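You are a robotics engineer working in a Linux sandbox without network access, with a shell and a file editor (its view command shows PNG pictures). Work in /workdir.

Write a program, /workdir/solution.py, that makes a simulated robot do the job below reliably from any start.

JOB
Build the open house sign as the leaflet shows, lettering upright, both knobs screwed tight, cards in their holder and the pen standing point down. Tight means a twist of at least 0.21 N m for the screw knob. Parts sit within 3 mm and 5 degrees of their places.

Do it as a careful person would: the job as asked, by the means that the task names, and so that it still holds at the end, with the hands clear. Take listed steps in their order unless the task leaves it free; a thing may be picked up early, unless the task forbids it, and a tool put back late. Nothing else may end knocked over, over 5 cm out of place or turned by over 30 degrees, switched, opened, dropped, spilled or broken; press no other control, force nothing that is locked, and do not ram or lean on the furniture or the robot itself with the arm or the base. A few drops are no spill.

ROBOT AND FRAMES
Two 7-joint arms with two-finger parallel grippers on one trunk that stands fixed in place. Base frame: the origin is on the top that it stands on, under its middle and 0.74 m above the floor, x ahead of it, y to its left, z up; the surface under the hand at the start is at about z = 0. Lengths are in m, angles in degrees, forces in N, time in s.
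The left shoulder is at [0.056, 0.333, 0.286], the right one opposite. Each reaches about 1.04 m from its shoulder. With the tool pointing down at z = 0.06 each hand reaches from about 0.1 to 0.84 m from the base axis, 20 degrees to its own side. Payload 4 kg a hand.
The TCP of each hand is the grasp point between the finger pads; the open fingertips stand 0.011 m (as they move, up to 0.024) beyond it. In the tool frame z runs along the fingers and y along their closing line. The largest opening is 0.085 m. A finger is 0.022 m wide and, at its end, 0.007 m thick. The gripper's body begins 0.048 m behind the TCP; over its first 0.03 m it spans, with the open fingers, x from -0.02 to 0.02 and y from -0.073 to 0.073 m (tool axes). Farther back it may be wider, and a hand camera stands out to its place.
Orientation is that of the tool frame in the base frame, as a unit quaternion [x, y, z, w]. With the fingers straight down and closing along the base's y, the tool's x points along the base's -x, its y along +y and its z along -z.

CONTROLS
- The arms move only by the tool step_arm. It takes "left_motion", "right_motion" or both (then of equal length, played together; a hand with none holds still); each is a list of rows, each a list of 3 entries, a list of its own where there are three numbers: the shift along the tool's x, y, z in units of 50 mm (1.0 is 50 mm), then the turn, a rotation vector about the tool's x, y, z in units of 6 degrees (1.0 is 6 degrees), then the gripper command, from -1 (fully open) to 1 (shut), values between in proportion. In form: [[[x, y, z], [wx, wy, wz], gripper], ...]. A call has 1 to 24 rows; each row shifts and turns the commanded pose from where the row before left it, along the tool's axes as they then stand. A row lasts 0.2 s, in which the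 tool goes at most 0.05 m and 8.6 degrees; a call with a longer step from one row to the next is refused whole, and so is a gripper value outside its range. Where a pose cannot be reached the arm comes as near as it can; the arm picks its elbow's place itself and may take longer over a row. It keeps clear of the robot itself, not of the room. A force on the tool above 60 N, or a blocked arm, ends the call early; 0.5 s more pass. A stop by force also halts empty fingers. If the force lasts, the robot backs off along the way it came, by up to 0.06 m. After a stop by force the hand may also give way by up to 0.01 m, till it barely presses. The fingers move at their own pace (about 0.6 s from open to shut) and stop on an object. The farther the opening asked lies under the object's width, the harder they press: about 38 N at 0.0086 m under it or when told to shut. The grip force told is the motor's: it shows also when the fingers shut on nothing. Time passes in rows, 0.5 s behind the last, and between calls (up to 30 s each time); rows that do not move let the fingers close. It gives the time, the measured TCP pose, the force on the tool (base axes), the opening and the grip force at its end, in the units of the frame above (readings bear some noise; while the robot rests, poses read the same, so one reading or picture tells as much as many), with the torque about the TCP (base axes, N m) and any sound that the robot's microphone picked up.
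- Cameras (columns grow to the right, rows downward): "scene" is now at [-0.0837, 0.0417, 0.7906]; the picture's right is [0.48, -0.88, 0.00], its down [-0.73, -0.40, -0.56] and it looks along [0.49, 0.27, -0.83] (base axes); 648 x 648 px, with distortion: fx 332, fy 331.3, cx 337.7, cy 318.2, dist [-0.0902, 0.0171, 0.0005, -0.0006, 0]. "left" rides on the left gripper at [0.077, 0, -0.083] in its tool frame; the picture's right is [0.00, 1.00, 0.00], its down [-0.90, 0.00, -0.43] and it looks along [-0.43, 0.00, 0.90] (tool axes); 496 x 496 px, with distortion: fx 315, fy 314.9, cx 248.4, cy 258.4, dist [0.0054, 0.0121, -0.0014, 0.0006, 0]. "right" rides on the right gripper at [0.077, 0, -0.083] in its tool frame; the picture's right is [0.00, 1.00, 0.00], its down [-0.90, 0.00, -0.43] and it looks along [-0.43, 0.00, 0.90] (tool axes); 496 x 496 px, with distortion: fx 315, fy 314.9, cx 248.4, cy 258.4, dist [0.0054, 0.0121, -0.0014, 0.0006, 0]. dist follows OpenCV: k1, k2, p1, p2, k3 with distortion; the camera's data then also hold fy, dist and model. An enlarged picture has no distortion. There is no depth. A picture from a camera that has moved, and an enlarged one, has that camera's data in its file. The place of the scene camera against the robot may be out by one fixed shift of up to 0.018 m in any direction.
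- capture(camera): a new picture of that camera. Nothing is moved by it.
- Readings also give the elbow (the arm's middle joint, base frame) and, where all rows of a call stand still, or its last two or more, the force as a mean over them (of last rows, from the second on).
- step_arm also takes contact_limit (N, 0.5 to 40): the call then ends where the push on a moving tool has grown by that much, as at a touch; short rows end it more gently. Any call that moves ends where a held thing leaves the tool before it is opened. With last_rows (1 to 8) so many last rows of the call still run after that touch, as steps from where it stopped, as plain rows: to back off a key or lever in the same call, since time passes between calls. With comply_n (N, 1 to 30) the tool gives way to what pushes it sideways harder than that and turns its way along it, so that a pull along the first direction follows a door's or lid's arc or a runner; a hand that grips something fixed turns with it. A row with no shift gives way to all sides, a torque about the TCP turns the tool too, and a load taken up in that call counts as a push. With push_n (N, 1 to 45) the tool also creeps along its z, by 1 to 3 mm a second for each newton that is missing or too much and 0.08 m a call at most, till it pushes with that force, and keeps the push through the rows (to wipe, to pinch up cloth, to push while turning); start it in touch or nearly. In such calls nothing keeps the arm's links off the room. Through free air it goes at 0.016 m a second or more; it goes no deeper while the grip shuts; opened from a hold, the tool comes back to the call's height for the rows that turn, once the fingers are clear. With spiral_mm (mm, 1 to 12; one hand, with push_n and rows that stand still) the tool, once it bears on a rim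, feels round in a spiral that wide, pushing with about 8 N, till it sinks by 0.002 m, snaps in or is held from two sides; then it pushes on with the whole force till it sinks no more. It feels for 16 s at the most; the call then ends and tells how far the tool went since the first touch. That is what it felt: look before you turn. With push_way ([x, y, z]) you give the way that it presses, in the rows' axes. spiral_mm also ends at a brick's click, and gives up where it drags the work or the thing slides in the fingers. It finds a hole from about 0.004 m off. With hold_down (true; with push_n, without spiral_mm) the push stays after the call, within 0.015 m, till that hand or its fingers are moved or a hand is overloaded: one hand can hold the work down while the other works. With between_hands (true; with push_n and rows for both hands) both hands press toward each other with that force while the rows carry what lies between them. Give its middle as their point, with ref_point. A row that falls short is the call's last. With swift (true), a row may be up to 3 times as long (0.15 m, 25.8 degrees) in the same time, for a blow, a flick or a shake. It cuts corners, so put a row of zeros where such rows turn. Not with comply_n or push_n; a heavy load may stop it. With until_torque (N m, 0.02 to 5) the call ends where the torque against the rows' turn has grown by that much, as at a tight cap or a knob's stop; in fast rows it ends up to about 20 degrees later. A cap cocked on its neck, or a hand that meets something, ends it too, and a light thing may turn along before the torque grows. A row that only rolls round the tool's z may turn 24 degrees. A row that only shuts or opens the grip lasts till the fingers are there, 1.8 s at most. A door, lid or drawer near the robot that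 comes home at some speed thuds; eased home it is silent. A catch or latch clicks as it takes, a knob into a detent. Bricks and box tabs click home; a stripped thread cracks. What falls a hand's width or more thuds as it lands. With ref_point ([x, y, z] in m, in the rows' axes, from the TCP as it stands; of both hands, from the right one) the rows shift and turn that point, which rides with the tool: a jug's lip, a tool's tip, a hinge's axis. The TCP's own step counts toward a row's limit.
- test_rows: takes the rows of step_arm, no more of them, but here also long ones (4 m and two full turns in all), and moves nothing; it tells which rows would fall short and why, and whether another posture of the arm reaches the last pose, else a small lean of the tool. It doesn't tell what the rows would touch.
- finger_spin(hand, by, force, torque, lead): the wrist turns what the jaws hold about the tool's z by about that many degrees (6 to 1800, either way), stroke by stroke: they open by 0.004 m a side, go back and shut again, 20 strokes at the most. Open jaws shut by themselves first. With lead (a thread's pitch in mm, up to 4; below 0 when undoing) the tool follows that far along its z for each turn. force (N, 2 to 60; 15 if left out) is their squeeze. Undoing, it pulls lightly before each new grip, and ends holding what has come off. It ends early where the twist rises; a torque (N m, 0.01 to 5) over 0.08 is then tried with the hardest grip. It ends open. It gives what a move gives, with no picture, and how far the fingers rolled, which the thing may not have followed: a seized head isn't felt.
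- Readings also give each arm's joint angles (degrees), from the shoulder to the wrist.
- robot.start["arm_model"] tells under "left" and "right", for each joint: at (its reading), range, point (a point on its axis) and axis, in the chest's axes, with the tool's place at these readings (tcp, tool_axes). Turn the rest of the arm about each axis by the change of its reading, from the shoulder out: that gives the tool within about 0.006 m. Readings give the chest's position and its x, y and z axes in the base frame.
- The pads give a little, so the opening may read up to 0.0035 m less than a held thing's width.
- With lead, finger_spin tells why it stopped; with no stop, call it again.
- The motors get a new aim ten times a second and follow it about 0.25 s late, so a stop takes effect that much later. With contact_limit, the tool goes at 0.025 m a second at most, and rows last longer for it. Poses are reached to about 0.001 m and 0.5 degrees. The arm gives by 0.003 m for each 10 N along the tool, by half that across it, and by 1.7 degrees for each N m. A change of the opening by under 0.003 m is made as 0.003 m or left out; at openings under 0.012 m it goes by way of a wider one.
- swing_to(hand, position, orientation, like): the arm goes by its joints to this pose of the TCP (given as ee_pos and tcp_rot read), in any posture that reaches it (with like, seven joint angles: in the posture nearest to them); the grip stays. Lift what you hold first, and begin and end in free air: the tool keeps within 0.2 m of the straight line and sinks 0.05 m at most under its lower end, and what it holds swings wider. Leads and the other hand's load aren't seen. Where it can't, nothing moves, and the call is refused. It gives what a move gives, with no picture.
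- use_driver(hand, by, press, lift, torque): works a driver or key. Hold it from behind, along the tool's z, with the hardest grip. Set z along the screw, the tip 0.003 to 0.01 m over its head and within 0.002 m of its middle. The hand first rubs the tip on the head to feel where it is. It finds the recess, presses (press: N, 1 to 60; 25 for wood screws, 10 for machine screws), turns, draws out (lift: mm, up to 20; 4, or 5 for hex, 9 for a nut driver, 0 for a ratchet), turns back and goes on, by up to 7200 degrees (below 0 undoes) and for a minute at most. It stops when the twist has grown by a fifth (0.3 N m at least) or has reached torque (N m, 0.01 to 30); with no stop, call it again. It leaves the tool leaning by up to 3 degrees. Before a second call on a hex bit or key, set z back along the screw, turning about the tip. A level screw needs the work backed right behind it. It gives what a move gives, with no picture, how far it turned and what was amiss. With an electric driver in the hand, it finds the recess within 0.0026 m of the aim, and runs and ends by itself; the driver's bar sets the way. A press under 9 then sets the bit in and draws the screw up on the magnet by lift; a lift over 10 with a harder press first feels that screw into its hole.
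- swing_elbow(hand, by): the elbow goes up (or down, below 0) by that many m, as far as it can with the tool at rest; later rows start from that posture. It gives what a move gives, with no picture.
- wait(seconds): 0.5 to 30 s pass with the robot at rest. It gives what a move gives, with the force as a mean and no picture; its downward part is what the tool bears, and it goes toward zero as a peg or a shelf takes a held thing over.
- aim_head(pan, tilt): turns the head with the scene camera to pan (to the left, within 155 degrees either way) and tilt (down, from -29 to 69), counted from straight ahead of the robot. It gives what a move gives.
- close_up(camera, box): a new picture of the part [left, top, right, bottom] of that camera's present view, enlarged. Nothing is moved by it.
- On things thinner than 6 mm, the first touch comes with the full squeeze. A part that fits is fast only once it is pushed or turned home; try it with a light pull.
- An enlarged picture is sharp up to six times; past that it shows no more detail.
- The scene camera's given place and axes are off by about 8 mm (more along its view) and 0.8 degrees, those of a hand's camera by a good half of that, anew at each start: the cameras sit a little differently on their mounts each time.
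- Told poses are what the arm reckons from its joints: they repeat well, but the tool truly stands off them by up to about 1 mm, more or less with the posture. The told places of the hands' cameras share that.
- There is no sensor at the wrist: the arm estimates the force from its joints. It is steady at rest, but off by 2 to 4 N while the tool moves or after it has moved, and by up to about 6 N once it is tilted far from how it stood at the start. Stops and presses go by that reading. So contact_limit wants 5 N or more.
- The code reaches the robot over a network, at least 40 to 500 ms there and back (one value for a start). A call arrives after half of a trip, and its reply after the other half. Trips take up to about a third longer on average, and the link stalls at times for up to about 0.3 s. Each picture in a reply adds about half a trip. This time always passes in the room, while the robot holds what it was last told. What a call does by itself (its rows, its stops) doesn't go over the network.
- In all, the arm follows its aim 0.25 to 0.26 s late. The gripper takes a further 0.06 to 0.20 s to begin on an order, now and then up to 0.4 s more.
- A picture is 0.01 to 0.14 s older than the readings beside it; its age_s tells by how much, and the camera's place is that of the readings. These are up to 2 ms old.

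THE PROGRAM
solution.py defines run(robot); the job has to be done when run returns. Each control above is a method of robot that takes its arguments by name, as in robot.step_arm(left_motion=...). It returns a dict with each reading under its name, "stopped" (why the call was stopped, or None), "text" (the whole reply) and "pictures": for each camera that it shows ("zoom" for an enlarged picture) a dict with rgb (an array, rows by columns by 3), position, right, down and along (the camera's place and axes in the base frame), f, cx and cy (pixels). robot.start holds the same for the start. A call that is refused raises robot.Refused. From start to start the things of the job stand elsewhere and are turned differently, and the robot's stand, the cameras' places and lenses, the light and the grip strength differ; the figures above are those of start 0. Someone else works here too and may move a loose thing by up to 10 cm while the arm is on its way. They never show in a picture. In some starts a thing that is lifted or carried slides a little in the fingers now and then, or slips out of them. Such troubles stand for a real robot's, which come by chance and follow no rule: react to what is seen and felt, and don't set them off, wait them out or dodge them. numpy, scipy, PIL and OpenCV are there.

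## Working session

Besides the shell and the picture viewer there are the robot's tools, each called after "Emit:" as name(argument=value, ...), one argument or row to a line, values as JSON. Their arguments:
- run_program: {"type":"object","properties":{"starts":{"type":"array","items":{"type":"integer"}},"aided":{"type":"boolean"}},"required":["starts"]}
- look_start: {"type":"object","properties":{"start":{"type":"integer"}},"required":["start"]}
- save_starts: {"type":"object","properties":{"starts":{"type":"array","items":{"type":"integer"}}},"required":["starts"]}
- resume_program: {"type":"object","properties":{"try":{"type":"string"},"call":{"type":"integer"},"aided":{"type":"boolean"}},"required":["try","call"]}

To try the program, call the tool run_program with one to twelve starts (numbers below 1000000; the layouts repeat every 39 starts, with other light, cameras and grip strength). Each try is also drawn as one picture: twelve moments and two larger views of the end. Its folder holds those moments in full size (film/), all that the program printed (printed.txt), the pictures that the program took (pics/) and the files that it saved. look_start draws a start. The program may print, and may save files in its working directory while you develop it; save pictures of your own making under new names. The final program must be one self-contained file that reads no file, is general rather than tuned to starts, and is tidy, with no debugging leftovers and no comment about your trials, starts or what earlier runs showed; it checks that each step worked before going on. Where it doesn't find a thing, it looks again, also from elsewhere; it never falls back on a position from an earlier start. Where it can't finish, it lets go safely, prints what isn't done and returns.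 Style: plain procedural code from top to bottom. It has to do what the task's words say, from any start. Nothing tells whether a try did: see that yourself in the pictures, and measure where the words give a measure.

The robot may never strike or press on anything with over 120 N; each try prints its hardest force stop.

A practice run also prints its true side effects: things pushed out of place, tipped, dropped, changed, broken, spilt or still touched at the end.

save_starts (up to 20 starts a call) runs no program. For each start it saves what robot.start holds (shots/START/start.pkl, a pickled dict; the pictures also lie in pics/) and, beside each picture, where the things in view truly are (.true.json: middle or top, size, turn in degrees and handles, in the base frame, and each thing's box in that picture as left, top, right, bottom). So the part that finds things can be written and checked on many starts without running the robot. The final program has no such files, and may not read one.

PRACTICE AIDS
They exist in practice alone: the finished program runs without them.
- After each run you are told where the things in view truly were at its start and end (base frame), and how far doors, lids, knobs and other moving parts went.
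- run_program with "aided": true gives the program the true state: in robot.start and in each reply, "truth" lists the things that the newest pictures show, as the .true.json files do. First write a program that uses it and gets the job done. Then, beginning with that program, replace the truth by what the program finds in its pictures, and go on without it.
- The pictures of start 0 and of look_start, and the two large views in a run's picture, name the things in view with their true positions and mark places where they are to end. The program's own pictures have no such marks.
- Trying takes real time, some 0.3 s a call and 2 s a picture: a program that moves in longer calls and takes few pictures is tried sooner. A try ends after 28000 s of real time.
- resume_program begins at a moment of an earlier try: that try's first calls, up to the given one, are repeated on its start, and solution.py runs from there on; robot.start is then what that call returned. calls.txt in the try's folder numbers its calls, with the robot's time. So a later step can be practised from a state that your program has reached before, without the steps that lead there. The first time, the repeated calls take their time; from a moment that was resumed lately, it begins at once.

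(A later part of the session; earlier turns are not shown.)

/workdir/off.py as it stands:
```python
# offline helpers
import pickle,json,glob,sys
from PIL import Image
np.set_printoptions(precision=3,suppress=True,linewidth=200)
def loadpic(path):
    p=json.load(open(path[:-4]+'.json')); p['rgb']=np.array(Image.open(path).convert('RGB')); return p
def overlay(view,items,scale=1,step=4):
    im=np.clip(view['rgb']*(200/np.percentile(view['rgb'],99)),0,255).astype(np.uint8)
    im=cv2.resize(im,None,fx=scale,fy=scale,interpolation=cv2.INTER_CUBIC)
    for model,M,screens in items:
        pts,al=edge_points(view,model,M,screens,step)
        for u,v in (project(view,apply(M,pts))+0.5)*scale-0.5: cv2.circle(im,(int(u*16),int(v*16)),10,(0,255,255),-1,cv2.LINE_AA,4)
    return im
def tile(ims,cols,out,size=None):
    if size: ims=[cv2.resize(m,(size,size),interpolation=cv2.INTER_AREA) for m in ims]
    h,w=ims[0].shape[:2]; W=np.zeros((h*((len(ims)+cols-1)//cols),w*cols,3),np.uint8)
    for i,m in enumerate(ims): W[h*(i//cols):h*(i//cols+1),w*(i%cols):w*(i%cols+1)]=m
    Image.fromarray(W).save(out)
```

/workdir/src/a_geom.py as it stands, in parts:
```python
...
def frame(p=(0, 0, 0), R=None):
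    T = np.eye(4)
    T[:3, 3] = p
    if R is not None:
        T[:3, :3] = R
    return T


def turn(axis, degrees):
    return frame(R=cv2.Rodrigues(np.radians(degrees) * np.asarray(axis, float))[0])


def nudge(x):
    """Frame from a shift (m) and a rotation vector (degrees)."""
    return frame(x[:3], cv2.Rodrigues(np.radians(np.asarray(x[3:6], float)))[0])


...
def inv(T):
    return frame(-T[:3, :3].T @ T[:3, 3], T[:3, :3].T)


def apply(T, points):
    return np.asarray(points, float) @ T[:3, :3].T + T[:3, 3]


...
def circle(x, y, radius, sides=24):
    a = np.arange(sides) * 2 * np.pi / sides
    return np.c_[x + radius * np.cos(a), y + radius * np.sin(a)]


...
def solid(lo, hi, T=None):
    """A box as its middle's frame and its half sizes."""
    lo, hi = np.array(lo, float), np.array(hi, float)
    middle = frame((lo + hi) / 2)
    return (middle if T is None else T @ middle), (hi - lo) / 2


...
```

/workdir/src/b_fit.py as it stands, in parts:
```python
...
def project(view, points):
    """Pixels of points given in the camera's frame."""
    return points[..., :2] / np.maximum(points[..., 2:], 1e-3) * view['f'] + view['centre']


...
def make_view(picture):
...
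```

View /workdir/a.png

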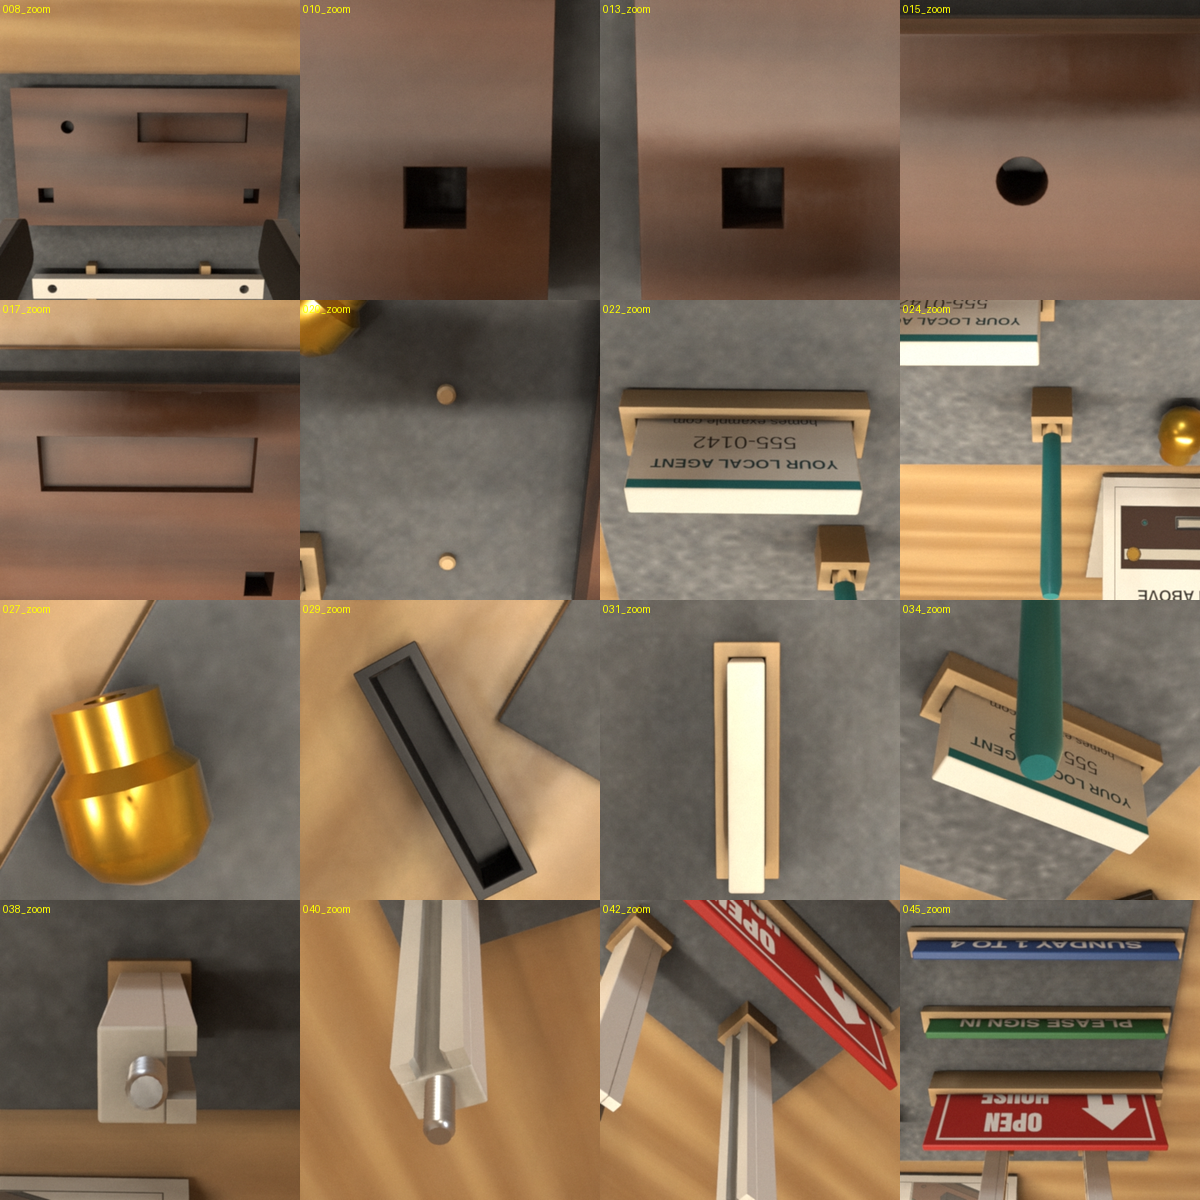

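View /workdir/b.png

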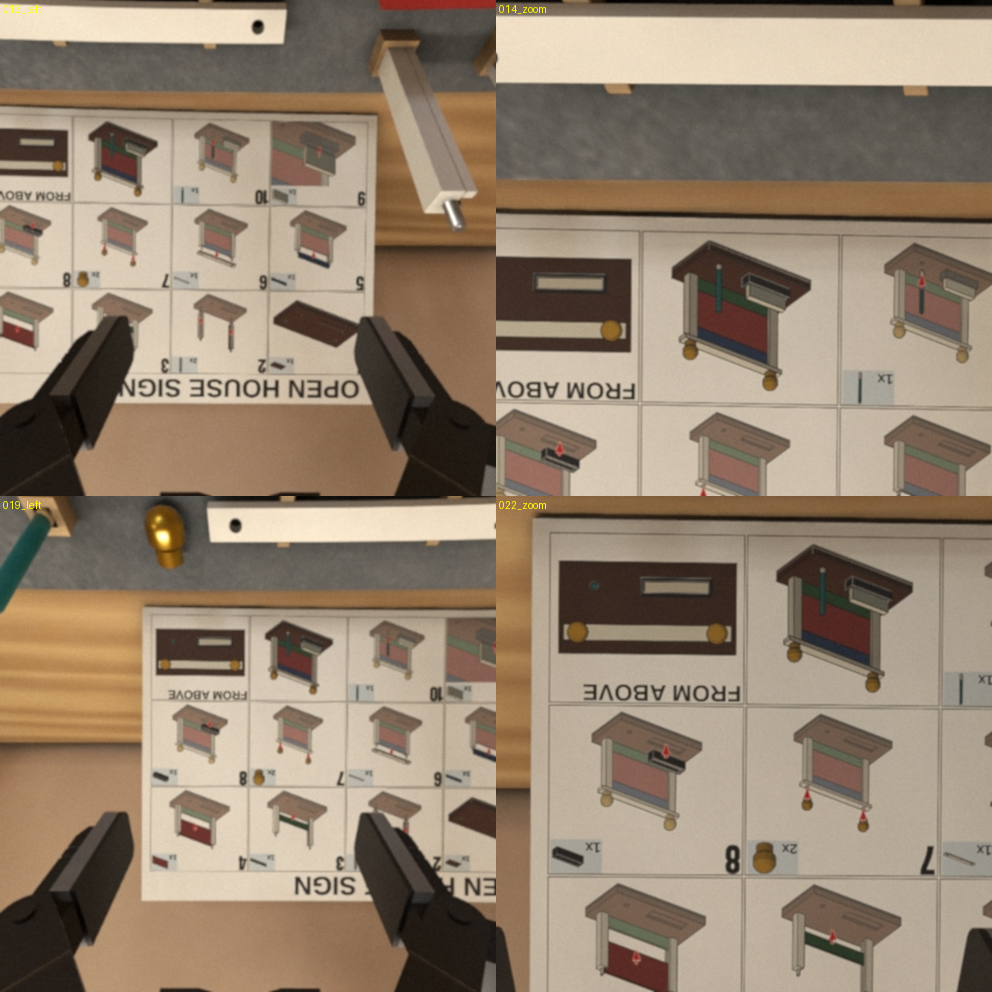

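```bash
cd /workdir && python - <<'E'
import pickle,numpy as np,json
np.set_printoptions(precision=4,suppress=True,linewidth=200)
for n in (0,7):
    s=pickle.load(open(f'shots/{n}/start.pkl','rb'))
    print([k for k in s])
    print(json.dumps(s['arm_model']['left']))
    print(s['chest position'],s['chest axes'],s['left_ee_pos'],s['left_joint angles'])
for n in range(39):
    s=pickle.load(open(f'shots/{n}/start.pkl','rb'))
    print(n,s['left_ee_pos'],s['right_ee_pos'],s['left_joint angles'],s['arm_model']['left']['joints'][1]['point'] if 'joints' in s['arm_model']['left'] else '')
L=pickle.load(open('runs/007_start7/log.pkl','rb'))
for l in L: print(l['tag'],l['state']['left_ee_pos'],l['state']['left_joint angles'])
print(L[3]['truth'][0], L[3]['truth'][-1])
E
```

```text
['stopped', 'text', 't', 'left_ee_pos', 'left_tcp_rot', 'left_wrist_force', 'left_ft_torque', 'left_grip_width', 'left_finger_force', 'left_joint angles', 'left_elbow', 'right_ee_pos', 'right_tcp_rot', 'right_wrist_force', 'right_ft_torque', 'right_grip_width', 'right_finger_force', 'right_joint angles', 'right_elbow', 'chest position', 'chest axes', 'head pan, tilt', 'pictures', 'arm_model']
{"at": [-52.41, 6.56, 21.99, 100.69, -2.55, 73.25, -104.94], "range": [[-175.0, 175.0], [-126.0, 126.0], [-175.0, 175.0], [2.0, 145.0], [-175.0, 175.0], [-117.0, 117.0], [-175.0, 175.0]], "point": [[0.06, 0.33, -0.1283], [0.0557, 0.3333, 0.0], [0.0653, 0.3562, 0.209], [0.0861, 0.3735, 0.4178], [0.1439, 0.5646, 0.3574], [0.1703, 0.6625, 0.3269], [0.1704, 0.6624, 0.1594]], "axis": [[0.0, 0.0, -1.0], [-0.7924, 0.6101, 0.0], [0.0697, 0.0905, 0.9935], [-0.9617, 0.2709, 0.0428], [0.2477, 0.9249, -0.2883], [-0.9659, 0.2587, 0.0002], [-0.0002, -0.0001, -1.0]], "slides": [false, false, false, false, false, false, false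], "tcp": [0.1704, 0.6624, 0.0174], "tool_axes": [[-1.0, 0.0009, 0.0002], [0.0009, 1.0, -0.0001], [-0.0002, -0.0001, -1.0]]}
[-0.0, -0.0001, 0.2858] [[1.0, -0.0002, 0.0], [0.0002, 1.0, 0.0], [0.0, 0.0, 1.0]] [0.1704, 0.6626, 0.303] [-52.4, 6.6, 22.0, 100.7, -2.5, 73.2, -104.9]
['stopped', 'text', 't', 'left_ee_pos', 'left_tcp_rot', 'left_wrist_force', 'left_ft_torque', 'left_grip_width', 'left_finger_force', 'left_joint angles', 'left_elbow', 'right_ee_pos', 'right_tcp_rot', 'right_wrist_force', 'right_ft_torque', 'right_grip_width', 'right_finger_force', 'right_joint angles', 'right_elbow', 'chest position', 'chest axes', 'head pan, tilt', 'pictures', 'arm_model']
{"at": [-21.31, 15.32, 20.52, 88.94, -5.49, 76.76, -137.61], "range": [[-175.0, 175.0], [-126.0, 126.0], [-175.0, 175.0], [2.0, 145.0], [-175.0, 175.0], [-117.0, 117.0], [-175.0, 175.0]], "point": [[0.06, 0.33, -0.1283], [0.058, 0.335, 0.0], [0.1075, 0.3611, 0.2029], [0.1635, 0.3766, 0.4053], [0.3174, 0.5086, 0.3568], [0.3936, 0.5781, 0.3325], [0.3938, 0.5778, 0.1651]], "axis": [[0.0, 0.0, -1.0], [-0.3634, 0.9316, 0.0], [0.2461, 0.096, 0.9645], [-0.6554, 0.7496, 0.0926], [0.7185, 0.6565, -0.2295], [-0.6746, 0.7382, -0.0004], [-0.0001, -0.0007, -1.0]], "slides": [false, false, false, false, false, false, false], "tcp": [0.3937, 0.5777, 0.023], "tool_axes": [[-1.0, -0.0006, 0.0001], [-0.0006, 1.0, -0.0007], [-0.0001, -0.0007, -1.0]]}
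[0.0001, 0.0, 0.2858] [[1.0, -0.0002, 0.0], [0.0002, 1.0, 0.0], [0.0, 0.0, 1.0]] [0.3938, 0.5776, 0.3089] [-21.3, 15.3, 20.5, 88.9, -5.5, 76.8, -137.6]
0 [0.1704, 0.6626, 0.303] [0.3713, 0.0623, 0.2375] [-52.4, 6.6, 22.0, 100.7, -2.5, 73.2, -104.9] 
1 [0.363, 0.5522, 0.3675] [0.376, 0.0057, 0.3639] [-20.8, 8.3, 18.8, 86.6, -2.7, 85.5, -140.5] 
2 [0.4159, 0.6272, 0.2692] [0.3751, 0.0396, 0.3474] [-29.6, 23.0, 15.5, 85.1, -6.3, 72.7, -134.2] 
3 [0.2094, 0.7815, 0.2768] [0.4511, 0.0893, 0.2835] [-60.5, 24.4, 17.5, 81.7, -7.4, 75.0, -101.6] 
4 [0.3845, 0.5429, 0.3239] [0.3723, 0.0533, 0.2863] [-10.4, 11.3, 28.8, 91.8, -5.6, 78.2, -140.3] 
5 [0.4241, 0.5567, 0.3638] [0.3755, 0.0232, 0.3173] [-3.5, 17.8, 41.1, 78.3, -11.6, 88.2, -136.5] 
6 [0.209, 0.7821, 0.2615] [0.3732, 0.047, 0.2625] [-54.5, 25.8, 26.9, 83.9, -11.9, 73.1, -97.5] 
7 [0.3938, 0.5776, 0.3089] [0.3702, 0.063, 0.2372] [-21.3, 15.3, 20.5, 88.9, -5.5, 76.8, -137.6] 
8 [0.3897, 0.466, 0.3367] [0.3736, 0.0451, 0.3288] [-0.1, 6.3, 25.7, 94.8, -2.8, 79.5, -153.9] 
9 [0.3831, 0.4976, 0.3654] [0.3734, 0.0472, 0.3383] [1.2, 6.9, 33.5, 89.3, -3.8, 84.8, -147.7] 
10 [0.1689, 0.6626, 0.3284] [0.3741, 0.034, 0.2909] [-48.9, 5.6, 26.0, 97.1, -2.5, 77.9, -104.7] 
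11 [0.3598, 0.513, 0.3512] [0.3746, 0.0292, 0.3223] [-3.6, 5.3, 31.4, 93.4, -2.8, 82.0, -144.8] 
12 [0.4003, 0.4829, 0.3042] [0.4523, 0.0821, 0.298] [17.9, 12.2, 52.3, 97.7, -9.9, 75.0, -143.7] 
13 [0.4441, 0.6076, 0.2618] [0.3757, 0.0274, 0.327] [-23.5, 24.9, 19.1, 84.0, -8.3, 72.5, -136.5] 
14 [0.4238, 0.4623, 0.3529] [0.3762, 0.0099, 0.3345] [-3.1, 10.2, 21.0, 87.1, -3.7, 83.3, -155.8] 
15 [0.1674, 0.6628, 0.3457] [0.4531, 0.0786, 0.3144] [-46.9, 5.0, 28.3, 94.6, -2.4, 80.9, -104.5] 
16 [0.1665, 0.6623, 0.3314] [0.3729, 0.0492, 0.287] [-55.7, 5.3, 18.7, 96.6, -1.7, 78.3, -105.4] 
17 [0.3747, 0.5823, 0.3672] [0.3754, 0.0244, 0.3469] [-27.0, 12.2, 15.5, 81.7, -3.2, 86.5, -137.8] 
18 [0.209, 0.7818, 0.2615] [0.3745, 0.0306, 0.315] [-57.0, 25.4, 23.0, 83.8, -10.1, 72.8, -99.1] 
19 [0.3736, 0.5139, 0.3197] [0.4522, 0.0835, 0.2727] [-4.4, 8.0, 30.6, 96.4, -4.2, 76.7, -144.2] 
20 [0.2076, 0.7824, 0.309] [0.3755, 0.0339, 0.367] [-46.2, 26.1, 41.6, 77.8, -17.1, 82.3, -93.1] 
21 [0.2078, 0.7817, 0.2904] [0.373, 0.0534, 0.2875] [-52.8, 24.9, 30.0, 80.3, -12.5, 78.1, -96.9] 
22 [0.3804, 0.5734, 0.3225] [0.3741, 0.0386, 0.2725] [-24.7, 12.9, 16.2, 89.2, -3.6, 78.4, -138.7] 
23 [0.3742, 0.5513, 0.3637] [0.3739, 0.0411, 0.3124] [-16.2, 9.7, 23.6, 85.9, -3.9, 85.2, -140.2] 
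24 [0.4323, 0.6164, 0.3177] [0.3748, 0.0255, 0.2958] [-23.4, 22.5, 22.0, 77.3, -8.4, 81.7, -134.8] 
25 [0.1692, 0.6628, 0.3592] [0.4509, 0.0892, 0.2885] [-44.5, 4.9, 30.8, 92.3, -2.6, 83.5, -104.6] 
26 [0.2069, 0.7815, 0.2845] [0.4509, 0.0907, 0.3087] [-56.0, 24.5, 24.9, 81.0, -10.4, 76.7, -98.7] 
27 [0.2089, 0.7814, 0.2851] [0.3753, 0.0267, 0.345] [-58.1, 24.3, 21.3, 80.7, -8.9, 76.6, -100.2] 
28 [0.4472, 0.5742, 0.2827] [0.3723, 0.0556, 0.2813] [-13.9, 22.5, 27.4, 84.8, -10.5, 75.3, -137.8] 
29 [0.2091, 0.7815, 0.2857] [0.376, 0.0002, 0.3105] [-61.9, 24.0, 15.3, 80.4, -6.3, 76.5, -102.5] 
30 [0.2101, 0.7817, 0.2802] [0.3714, 0.0619, 0.2741] [-60.5, 24.3, 17.3, 81.2, -7.2, 75.5, -101.8] 
31 [0.1686, 0.6626, 0.3499] [0.3704, 0.0661, 0.3332] [-52.8, 5.0, 21.5, 93.6, -1.9, 81.7, -105.5] 
32 [0.4032, 0.5108, 0.3235] [0.3752, 0.0288, 0.292] [-3.7, 11.5, 30.1, 91.8, -5.8, 78.4, -145.4] 
33 [0.2059, 0.7806, 0.2598] [0.3732, 0.0545, 0.3453] [-61.1, 24.9, 16.9, 84.1, -7.4, 72.2, -101.2] 
34 [0.3992, 0.4833, 0.2969] [0.4521, 0.0842, 0.3112] [-1.0, 10.1, 28.3, 98.3, -5.0, 72.9, -149.6] 
35 [0.1694, 0.6631, 0.3209] [0.3765, 0.0019, 0.3649] [-51.3, 5.8, 23.4, 98.2, -2.4, 76.3, -104.9] 
36 [0.1727, 0.6608, 0.3642] [0.3762, 0.0019, 0.2919] [-64.2, 4.8, 8.0, 90.9, -0.6, 84.3, -107.8] 
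37 [0.208, 0.7818, 0.2703] [0.3762, 0.0117, 0.3018] [-58.6, 24.8, 20.5, 82.7, -8.8, 74.1, -100.2] 
38 [0.3937, 0.5832, 0.3671] [0.3738, 0.0448, 0.3239] [-14.2, 15.2, 31.9, 79.5, -8.1, 87.6, -134.5] 
post [0.4556, 0.5999, 0.1557] [-29.1, 31.5, 8.4, 93.5, -5.7, 55.3, -50.5]
post [0.4554, 0.6001, 0.1557] [-28.8, 31.5, 8.6, 93.5, -5.4, 55.3, -50.9]
post [0.4548, 0.5995, 0.1946] [-28.4, 28.6, 9.1, 90.3, -4.9, 61.4, -51.3]
post [0.3511, 0.2202, 0.3506] [1.9, 0.8, -18.6, 97.8, 0.1, 81.7, -20.7]
post [0.3511, 0.2202, 0.3506] [1.9, 0.8, -18.6, 97.8, 0.1, 81.7, -20.7]
post [0.3499, 0.2191, 0.3493] [3.3, 0.4, -17.6, 98.4, 0.3, 81.1, -110.6]
post [0.3499, 0.2191, 0.3493] [3.3, 0.4, -17.6, 98.4, 0.3, 81.1, -110.6]
post [0.3302, 0.2922, 0.1846] [-3.0, 5.7, -11.4, 126.5, 1.2, 47.8, -99.1]
post [0.33, 0.2916, 0.1634] [-2.0, 8.5, -11.3, 128.6, 2.7, 43.3, -101.1]
post [0.3295, 0.2919, 0.2999] [-3.0, -3.4, -10.3, 111.2, -0.5, 72.3, -97.1]
rail [0.4301, 0.3909, 0.0402] [-10.0, 34.5, -0.8, 119.6, 1.5, 25.9, -82.0]
rail [0.4295, 0.3911, 0.3905] [-8.8, 8.3, 1.1, 82.1, -0.2, 89.7, -80.2]
rail [0.3495, 0.2508, 0.4198] [2.6, -1.6, -11.9, 87.4, -0.3, 94.1, -44.6]
pen [0.4252, 0.1546, 0.3246] [7.8, 14.9, -23.2, 87.2, 5.9, 79.2, -31.7]
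pen [0.4252, 0.1546, 0.3246] [7.8, 14.9, -23.2, 87.2, 5.9, 79.2, -31.7]
{'name': 'grooved post', 'centre': [0.455, 0.69, 0.101], 'size': [0.02, 0.02, 0.184], 'yaw': -90.0, 'tilt': 0, 'foot_top_z': [0.009, 0.193]} {'name': 'desk camera', 'centre': [0.45, -0.313, 0.051], 'size': [0.084, 0.11, 0.102], 'yaw': -90.0, 'tilt': 0, 'foot_top_z': [0.0, 0.102]}
```

```bash
cd /workdir && cat m5.py | head -60; grep -v "^tiny" runs/007_start7/log.txt | head -60; cat runs/007_start7/calls.txt | head -20; cat runs/005_start7/pics/008_zoom.json
```

```text
for f in ['src/a_geom.py','src/b_fit.py','off.py']: exec(open(f).read())
for s in [7,0]:
    L=pickle.load(open(f'runs/006_start{s}/log.pkl','rb'))
    full=make_view(L[2]['pic'])
    for e in L[:5]:
        v=make_view(e['pic']); g=np.mgrid[20:476:4,20:476:4].reshape(2,-1).T[:,::-1]
        uv=(g-v['centre'])/v['f']*full['f']+full['centre']
        a=sample(v['rgb'],g[None])[0]; b=sample(full['rgb'],uv[None])[0]; ok=b.mean(1)>70
        print(s,e['tag'],np.median(a[ok]/b[ok],0),end=' | ')
    print([np.median(e['pic']['rgb']) for e in L],[e['pic']['rgb'].mean().round() for e in L])
A=[]
for s in range(39):
    st=pickle.load(open(f'shots/{s}/start.pkl','rb')); v=make_view(st['pictures']['left'])
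    T=frame(st['left_ee_pos'],Rotation.from_quat(st['left_tcp_rot']).as_matrix())
    A.append(offset(inv(frame([0.077,0,-0.0827])@turn(Z,90)@turn(X,-25.5))@inv(T)@v['told'])*[1e3,1e3,1e3,1,1,1])
print(np.mean(A,0),np.std(A,0))
CAL=nudge([.0025,-.0004,-.0016,-.22,-.04,-.21])
sheet=dict(edges=rim_edges(rectangle(0,0,1,1),0),cores=[])
V=[]
for n in ['013_left','019_left','014_zoom','015_zoom','020_zoom','022_zoom','016_zoom','021_zoom']:
    v=make_view(loadpic(f'runs/004_start7/pics/{n}.png')); v['cam']=v['told']@CAL; V.append(v)
def hit(v,u,w): 
    return v['cam'][:3,3],unit(v['cam'][:3,:3]@np.r_[(np.array([u,w])-v['centre'])/v['f'],1])
o,d=hit(V[0],377,115); print('foot left',o-d*o[2]/d[2]); o,d=hit(V[0],0,105); print('foot',o-d*o[2]/d[2])
o,d=hit(V[0],372,404); print('top left',o+d*(0.265-o[2])/d[2]); o,d=hit(V[0],130,404); print('top',o+d*(0.265-o[2])/d[2])
o,d=hit(V[4],495-211,495-275); print('foot right',o-d*o[2]/d[2])
v=make_view(loadpic('runs/004_start7/pics/011_zoom.png')); v['cam']=v['told']
for n,u,w in [('wall corner',243,66),('left wall',0,257),('back wall',647,218),('mast foot',470,640),('matcorner',527,483),('matcorner',593,325),('col foot',270,516)]:
    o,d=hit(v,u,w); print(n,o-d*o[2]/d[2])
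move [-0.5   0.2  -0.9  -0.09  0.11  0.15] -> [-0.5   0.2  -0.9  -0.09  0.11  0.15] None [2.8, -1.3, 0.6] 0.0853
move [-0.1  -0.1   0.4  -0.16 -0.   -0.16] -> [ 0.    0.    0.4  -0.08 -0.08 -0.  ] None [-0.7, 0.1, -0.5] 0.0853
move [-0.9   0.5  -0.2   0.24  0.41  0.16] -> [-0.9   0.5  -0.1   0.16  0.32  0.16] None [0.3, -0.5, -1.6] 0.0853
move [-0.1   0.2  -0.4  -0.16  0.    0.16] -> [-0.1   0.1  -0.2  -0.16  0.    0.16] None [0.6, -0.1, -0.6] 0.0853
move [-0.1   0.1  -0.3  -0.16 -0.   -0.4 ] -> [-0.1   0.1  -0.3  -0.16 -0.   -0.4 ] None [0.8, 0.0, -0.6] 0.0853
move [-0.1  -0.2   1.    0.16  0.16  0.16] -> [-0.2  -0.1   0.9   0.16  0.32  0.16] None [0.8, -0.6, -1.3] 0.0853
move [ 0.9   0.    0.4   0.   -0.16 -0.  ] -> [ 0.7  -0.7   0.7   0.08 -0.24 -0.  ] None [0.8, 0.5, -0.9] 0.0853
move [-0.3   0.5  -0.4  -0.24  0.08 -0.  ] -> [ 0.1   0.5  -0.1  -0.16 -0.   -0.  ] None [0.9, 0.7, -0.4] 0.0853
move [ 0.1   0.5  -0.1  -0.16 -0.   -0.  ] -> [ 0.1   0.5  -0.1  -0.16 -0.   -0.  ] None [0.9, 0.6, -0.2] 0.0853
move [-0.2  -0.5   0.8   0.32  0.   -0.  ] -> [-0.2  -0.4   0.3   0.32  0.   -0.  ] None [1.0, 1.6, -0.2] 0.0853
move [-0.6   0.2  -0.3   0.    0.32 -0.  ] -> [-0.5   0.2  -0.1   0.    0.32 -0.  ] None [-0.5, 0.2, -0.2] 0.0424
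move [ 0.6  -0.2  -1.   -0.16 -0.16 -0.  ] -> [ 0.6  -0.2  -0.5  -0.08 -0.24 -0.  ] None [0.9, -0.1, 1.5] 0.0424
move [ 0.6  -0.1   0.8  -0.08 -0.24 -0.  ] -> [ 0.6  -0.1   0.7  -0.16 -0.32 -0.  ] None [0.6, -0.1, 1.5] 0.0424
post [('grooved post', [0.455, 0.69, 0.101], -90.0, 0), ('grooved post', [0.455, 0.6, 0.101], 90.0, 0)]
grip 1 0.02 24.6 [-0.1, -0.4, 0.8]
post [('grooved post', [0.455, 0.69, 0.101], -90.0, 0), ('grooved post', [0.456, 0.6, 0.101], 90.0, 0)]
move [ 0.2  -0.5   0.2   0.08 -0.08 -0.  ] -> [-0.2  -0.5  -0.4   0.08 -0.08  0.08] None [0.6, 0.6, -1.0] 0.02
post [('grooved post', [0.455, 0.69, 0.101], -90.0, 0), ('grooved post', [0.455, 0.6, 0.14], 90.0, 0)]
move [-0.1   0.    0.3  -0.08  0.08 -0.4 ] -> [ 0.2   0.   -0.2  -0.08  0.08 -0.4 ] None [0.6, -0.6, 0.9] 0.02
move [ 1.2  -0.2   0.8   0.11  0.34 -0.  ] -> [ 1.1   0.2   0.6  -0.    0.34  0.23] None [-0.1, 0.6, 0.1] 0.02
post [('grooved post', [0.455, 0.69, 0.101], -90.0, 0), ('grooved post', [0.351, 0.22, 0.296], 0.0, 0)]
post [('grooved post', [0.455, 0.69, 0.101], -90.0, 0), ('grooved post', [0.351, 0.22, 0.296], 0.0, 0)]
move [-0.3  -1.   -0.7   0.24 -0.24 -0.32] -> [-0.1  -0.9  -0.7   0.16 -0.16 -0.4 ] None [0.5, 0.1, -0.4] 0.02
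post [('grooved post', [0.455, 0.69, 0.101], -90.0, 0), ('grooved post', [0.35, 0.219, 0.295], 90.0, 0)]
post [('grooved post', [0.455, 0.69, 0.101], -90.0, 0), ('grooved post', [0.35, 0.219, 0.295], 90.0, 0)]
move [-0.5   0.4   0.2  -0.32 -0.16  0.16] -> [-0.2   0.1   0.3  -0.24 -0.08 -0.  ] None [-0.5, -0.8, -0.7] 0.02
move [ 0.1   0.7  -0.9  -0.24 -0.08 -0.  ] -> [ 0.2   0.2  -0.4  -0.24 -0.08 -0.  ] None [-0.2, -0.5, -0.2] 0.02
post [('grooved post', [0.455, 0.69, 0.101], -90.0, 0), ('grooved post', [0.331, 0.292, 0.13], 90.0, 0)]
move [1.   0.2  6.6  0.16 0.16 0.16] -> [ 0.   -0.4   6.4   0.16  0.16 -0.  ] stopped in row 1 (left hand): the force on the tool changed by as much as was asked; the commanded pose now lies on the row's line, as far along as the tool got [-0.5, -0.1, 0.1] 0.02
t: 68.7
left_ee_pos: [0.331, 0.2922, 0.1636]
left_tcp_rot: [0.706, 0.708, 0.0, -0.002]
left_wrist_force: [-0.8, 0.2, 1.2]
left_ft_torque: [-0.14, -0.1, 0.16]
left_grip_width: 0.02
left_finger_force: 24.1
left_joint angles: [-2.2, 8.6, -11.2, 128.4, 2.6, 43.4, -100.9]
left_elbow: [0.1209, 0.3379, 0.7021]
right_ee_pos: [0.3495, -0.0998, 0.2991]
right_tcp_rot: [0.628, -0.627, -0.327, -0.325]
right_wrist_force: [2.8, -1.0, 0.6]
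right_ft_torque: [0.06, 0.5, 0.25]
right_grip_width: 0.0853
right_finger_force: 0.1
right_joint angles: [-38.7, 89.7, -134.5, 124.7, 65.2, 70.2, 175.2]
right_elbow: [0.378, -0.6061, 0.2931]
left joints allow a turn about the tool's z of: [360.0, -80.0]
chest position: [0.0001, 0.0, 0.2858]
chest axes: [[1.0, 0.0, 0.0], [0.0, 1.0, 0.0], [0.0, 0.0, 1.0]]
head pan, tilt: [37.7, 60.0]
stopped in row 1 (left hand): the force on the tool changed by as much as was asked; the commanded pose now lies on the row's line, as far along as the tool got
post [('grooved post', [0.455, 0.69, 0.101], -90.0, 0), ('grooved post', [0.33, 0.291, 0.109], 90.0, 0)]
grip 0 0.0424 0.0 [-0.8, 0.0, 0.0]
move [-0.8  -0.2   0.3   0.24 -0.08 -0.  ] -> [-0.5  -0.1  -0.1   0.24  0.08 -0.  ] None [0.6, -0.4, -0.8] 0.0424
post [('grooved post', [0.455, 0.69, 0.101], -90.0, 0), ('grooved post', [0.33, 0.292, 0.109], 90.0, 0)]
move [-0.6  -0.8   0.9  -0.16 -0.16 -0.  ] -> [-0.6  -0.7   0.8  -0.16 -0.16 -0.  ] None [0.9, -0.1, 0.0] 0.0424
move [ 1.   -0.3   0.1  -0.16 -0.16 -0.  ] -> [ 0.9  -0.2  -0.3  -0.16 -0.16  0.16] None [1.7, -0.9, 0.4] 0.0424
move [0.2  1.   0.3  0.24 0.08 0.16] -> [0.1  0.9  0.2  0.24 0.08 0.16] None [1.3, 0.2, 0.4] 0.0424
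rail [('cap rail', [0.43, 0.39, 0.025], -90.0, 0)]
grip 1 0.022 24.9 [1.4, 0.2, 0.2]
1 4.9 s step_arm
2 6.0 s wait
3 9.0 s step_arm
4 10.1 s wait
5 10.8 s step_arm
6 11.9 s wait
7 12.7 s step_arm
8 13.7 s wait
9 14.5 s step_arm
10 15.6 s wait
11 16.4 s step_arm
12 17.4 s wait
13 18.2 s step_arm
14 19.3 s wait
15 20.0 s step_arm
16 21.1 s wait
17 21.9 s step_arm
18 22.9 s wait
19 23.7 s step_arm
20 24.8 s wait
{"position": [0.2431, 0.389, 0.3287], "right": [-0.0013, 1.0, 0.0024], "down": [0.9845, 0.0009, 0.1751], "along": [0.1751, 0.0026, -0.9845], "f": 532.2, "cx": 248.8, "cy": 264.9, "age_s": 0.034}
```

```bash
cd /workdir && cat > src/c_arm.py <<'E'

# ---------------------------------------------------------------- the arm's shape and reach

SHOULDER = np.array([0.06, 0.33, 0.286])
UPPER_ARM, FOREARM, HAND, SIDESTEP = 0.4208, 0.3143, 0.3095, 0.0246
JOINT_LOW = np.array([-150, -60, 10, -105, 8, -158])
JOINT_HIGH = np.array([150, 100, 141.5, 105, 112, 158])
DOWN = turn(Y, 180)
MOUNT = frame([0.077, 0, -0.0827]) @ turn(Z, 90) @ turn(X, -25.5)
WIDEST = 0.0853
ROBOT_BODY = ([solid([-0.02, -0.048, 0], [0.02, 0.048, 0.34], frame(SHOULDER * [1, 1, 0]) @ turn(Z, a))
               for a in (0, 45, 90, 135)]
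              + [solid([-0.05, -0.045, 0], [0.06, 0.045, 0.9])])


def fingertip(width):
    """How far the fingers end beyond the TCP."""
    return np.sqrt(0.0575 ** 2 - (width / 2 - 0.0057) ** 2) - 0.033


def chain(a, b, count, xs, radius):
    """Balls along a finger's link from a to b (both given as y, z)."""
    return [(x, y, z, radius) for y, z in np.linspace(a, b, count) for x in xs]


def hand_balls(width):
    """The gripper, its camera and the wrist as balls (x, y, z, radius) in the tool's frame."""
    w, tip = width / 2, fingertip(width)
    crank = 0.8 * (1 - width / WIDEST)
    knuckle = (0.0306 + 0.0317 * np.cos(crank - 0.12), -0.0835 + 0.0317 * np.sin(crank - 0.12))
    joint = (w + 0.0257, tip - 0.052)
    finger = (chain((w, tip), (w + 0.0065, tip), 2, (-0.011, 0, 0.011), 0)
              + chain((w + 0.0033, tip - 0.007), (w + 0.0033, tip - 0.034), 4, (-0.0077, 0.0077), 0.0033)
              + chain((w + 0.008, tip - 0.011), (w + 0.008, tip - 0.035), 3, (-0.003, 0.003), 0.005)
              + chain((w + 0.016, tip - 0.044), joint, 2, (0,), 0.008)
              + chain(joint, knuckle, 5, (0,), 0.0075)
              + chain((0.046, -0.08), (0.046, -0.08), 1, (0,), 0.012)
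              + chain((w + 0.0085, tip - 0.0445), (0.0132, -0.0775), 3, (-0.0135, 0.0135), 0.006))
    side = finger + [(-0.015, 0.022, -0.08, 0.016), (0.015, 0.022, -0.08, 0.016), (0.058, 0.025, -0.175, 0.025)]
    middle = ([(0, 0, -0.1, 0.038), (0.083, 0, -0.097, 0.021), (0.055, 0, -0.112, 0.014),
               (-0.04, 0, -0.105, 0.02), (-0.04, 0, -0.128, 0.02)]
              + [(0, 0, z, 0.046) for z in (-0.135, -0.17, -0.21, -0.25)] + [(0, 0, -HAND, 0.06)])
    return np.vstack([side, np.array(side) * [1, -1, 1, 1], middle])


HAND_BALLS = np.array([hand_balls(mm / 1000) for mm in range(86)], np.float32)


def balls_at(width):
    return HAND_BALLS[np.clip(np.round(np.asarray(width) * 1000).astype(int), 0, 85)]


def clearance(tools, balls, solids, floor=0.0):
    """The least gap (up to 0.04 m) between the balls and the table or the solids, for each pose of the tool."""
    tools = tools.astype(np.float32)
    centres = balls[..., :3].astype(np.float32) @ tools[:, :3, :3].transpose(0, 2, 1) + tools[:, None, :3, 3]
    radii = np.broadcast_to(balls[..., 3], centres.shape[:2])
    least = np.minimum((centres[..., 2] - radii).min(1) - floor, 0.04)
    lo, hi = centres.min(0) - radii[0, :, None] - 0.04, centres.max(0) + radii[0, :, None] + 0.04
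    for S, half in solids:
        span = np.abs(S[:3, :3]) @ half
        near = ((lo < S[:3, 3] + span) & (hi > S[:3, 3] - span)).all(1)
        if near.any():
            q = np.abs((centres[:, near] - np.float32(S[:3, 3])) @ np.float32(S[:3, :3])) - np.float32(half)
            outside = np.maximum(q, 0)
            gaps = np.sqrt(np.einsum('nki,nki->nk', outside, outside)) - radii[:, near]
            least = np.minimum(least, np.where(gaps > 0, gaps, -1).min(1))
    return least


def turns(axis, degrees):
    return Rotation.from_rotvec(np.radians(degrees)[:, None] * axis).as_matrix()


def joints_for(tools):
    """Angles of joints 1, 2, 4, 5, 6 and 7 for poses of the tool, with the elbow up and joint 3 at zero."""
    x, y, h = (tools[:, :3, 3] - HAND * tools[:, :3, 2] - SHOULDER).T
    r = np.sqrt(np.maximum(x * x + y * y - SIDESTEP ** 2, 1e-6))
    d = np.hypot(r, h)
    lift = np.arccos(np.clip((UPPER_ARM ** 2 + d * d - FOREARM ** 2) / (2 * UPPER_ARM * d), -1, 1))
    bend = np.arccos(np.clip((d * d - UPPER_ARM ** 2 - FOREARM ** 2) / (2 * UPPER_ARM * FOREARM), -1, 1))
    j1, j2, j4 = np.degrees([np.arctan2(SIDESTEP, r) - np.arctan2(y, x), np.arctan2(r, h) - lift, bend])
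    W = turns(Y, -j2 - j4) @ turns(Z, j1) @ tools[:, :3, :3]
    j5, j6, j7 = np.degrees([np.arctan2(W[:, 1, 2], W[:, 0, 2]), np.arccos(np.clip(W[:, 2, 2], -1, 1)),
                             np.arctan2(-W[:, 2, 1], W[:, 2, 0])])
    return np.c_[j1, j2, j4, j5, j6, j7]


def tools_for(joints):
    j1, j2, j4, j5, j6, j7 = joints.T
    plane = turns(Z, -j1)
    upper, fore = plane @ turns(Y, j2), plane @ turns(Y, j2 + j4)
    tools = np.tile(np.eye(4), (len(joints), 1, 1))
    tools[:, :3, :3] = fore @ turns(Z, j5) @ turns(Y, j6) @ turns(Z, j7 + 180)
    tools[:, :3, 3] = (SHOULDER + SIDESTEP * plane[:, :, 1] + UPPER_ARM * upper[:, :, 2] + FOREARM * fore[:, :, 2]
                       + HAND * tools[:, :3, 2])
    return tools


def strain(tools):
    """Zero for poses that the arm reaches with ease, more near its limits, infinite beyond them."""
    joints = joints_for(tools)
    spare = np.minimum(joints - JOINT_LOW, JOINT_HIGH - joints) / [20, 20, 5, 30, 15, 25]
    return np.where(spare.min(1) < 0, np.inf, (np.maximum(1 - spare, 0) ** 2).sum(1))
E
cat > t1.py <<'E'
for f in ['src/a_geom.py','src/b_fit.py','src/c_arm.py','off.py']: exec(open(f).read())
L=pickle.load(open('runs/007_start7/log.pkl','rb'))
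for l in L:
    s=l['state']; T=frame(s['left_ee_pos'],Rotation.from_quat(s['left_tcp_rot']).as_matrix())
    j=joints_for(T[None]); print(j[0],s['left_joint angles'],np.abs(tools_for(j)[0]-T).max())
ims=[]
for l in L:
    if l['cam']=='right' or l['tag']=='rail':
        s=l['state']; T=frame(s['left_ee_pos'],Rotation.from_quat(s['left_tcp_rot']).as_matrix())
        v=make_view(l['pic']); cam=v['told'] if l['cam']=='right' else v['told']@nudge([.0025,-.0004,-.0016,-.22,-.04,-.21])
        B=balls_at(s['left_grip_width']); P=apply(inv(cam)@T,B[:,:3]); im=np.clip(v['rgb']*1.5,0,255).astype(np.uint8)
        for (u,w),z,r in zip(project(v,P),P[:,2],B[:,3]):
            if z>0.01: cv2.circle(im,(int(u),int(w)),max(1,int(r*v['f']/z)),(0,255,255),1)
        ims.append(im)
print(len(ims),HAND_BALLS.shape)
tile([ims[i] for i in (1,3,5,6)],2,'a.png')
E
python t1.py
```

```text
[-31.559  31.446  93.449  -0.376  54.914 -58.226] [-29.1, 31.5, 8.4, 93.5, -5.7, 55.3, -50.5] 5.551115123125783e-16
[-31.375  31.478  93.389   0.033  55.022 -58.725] [-28.8, 31.5, 8.6, 93.5, -5.4, 55.3, -50.9] 4.440892098500626e-16
[-31.351  28.586  90.212   0.031  61.091 -58.745] [-28.4, 28.6, 9.1, 90.3, -4.9, 61.4, -51.3] 3.3306690738754696e-16
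[ 25.055   0.147  98.399  -0.148  81.766 -25.263] [1.9, 0.8, -18.6, 97.8, 0.1, 81.7, -20.7] 2.220446049250313e-16
[ 25.055   0.147  98.399  -0.148  81.766 -25.263] [1.9, 0.8, -18.6, 97.8, 0.1, 81.7, -20.7] 2.220446049250313e-16
[  25.696   -0.233   99.017    0.219   81.139 -115.325] [3.3, 0.4, -17.6, 98.4, 0.3, 81.1, -110.6] 2.220446049250313e-16
[  25.696   -0.233   99.017    0.219   81.139 -115.325] [3.3, 0.4, -17.6, 98.4, 0.3, 81.1, -110.6] 2.220446049250313e-16
[  12.888    5.199  126.964   -0.296   47.704 -102.689] [-3.0, 5.7, -11.4, 126.5, 1.2, 47.8, -99.1] 2.220446049250313e-16
[  13.407    7.955  129.042    0.175   43.198 -103.535] [-2.0, 8.5, -11.3, 128.6, 2.7, 43.3, -101.1] 3.3306690738754696e-16
[  13.481   -3.737  111.619    0.228   72.254 -103.551] [-3.0, -3.4, -10.3, 111.2, -0.5, 72.3, -97.1] 2.599535644793975e-16
[ -5.377  34.474 119.824   0.574  25.761 -85.302] [-10.0, 34.5, -0.8, 119.6, 1.5, 25.9, -82.0] 2.220446049250313e-16
[ -5.683   8.187  82.271  -0.073  89.631 -84.316] [-8.8, 8.3, 1.1, 82.1, -0.2, 89.7, -80.2] 1.6653345369377348e-16
[ 19.973  -2.069  87.914  -0.028  93.996 -50.103] [2.6, -1.6, -11.9, 87.4, -0.3, 94.1, -44.6] 1.1102230246251565e-16
[ 29.093  13.287  87.985  -0.057  78.828 -29.311] [7.8, 14.9, -23.2, 87.2, 5.9, 79.2, -31.7] 3.3306690738754696e-16
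[ 29.093  13.287  87.985  -0.057  78.828 -29.311] [7.8, 14.9, -23.2, 87.2, 5.9, 79.2, -31.7] 3.3306690738754696e-16
8 (86, 84, 4)
```

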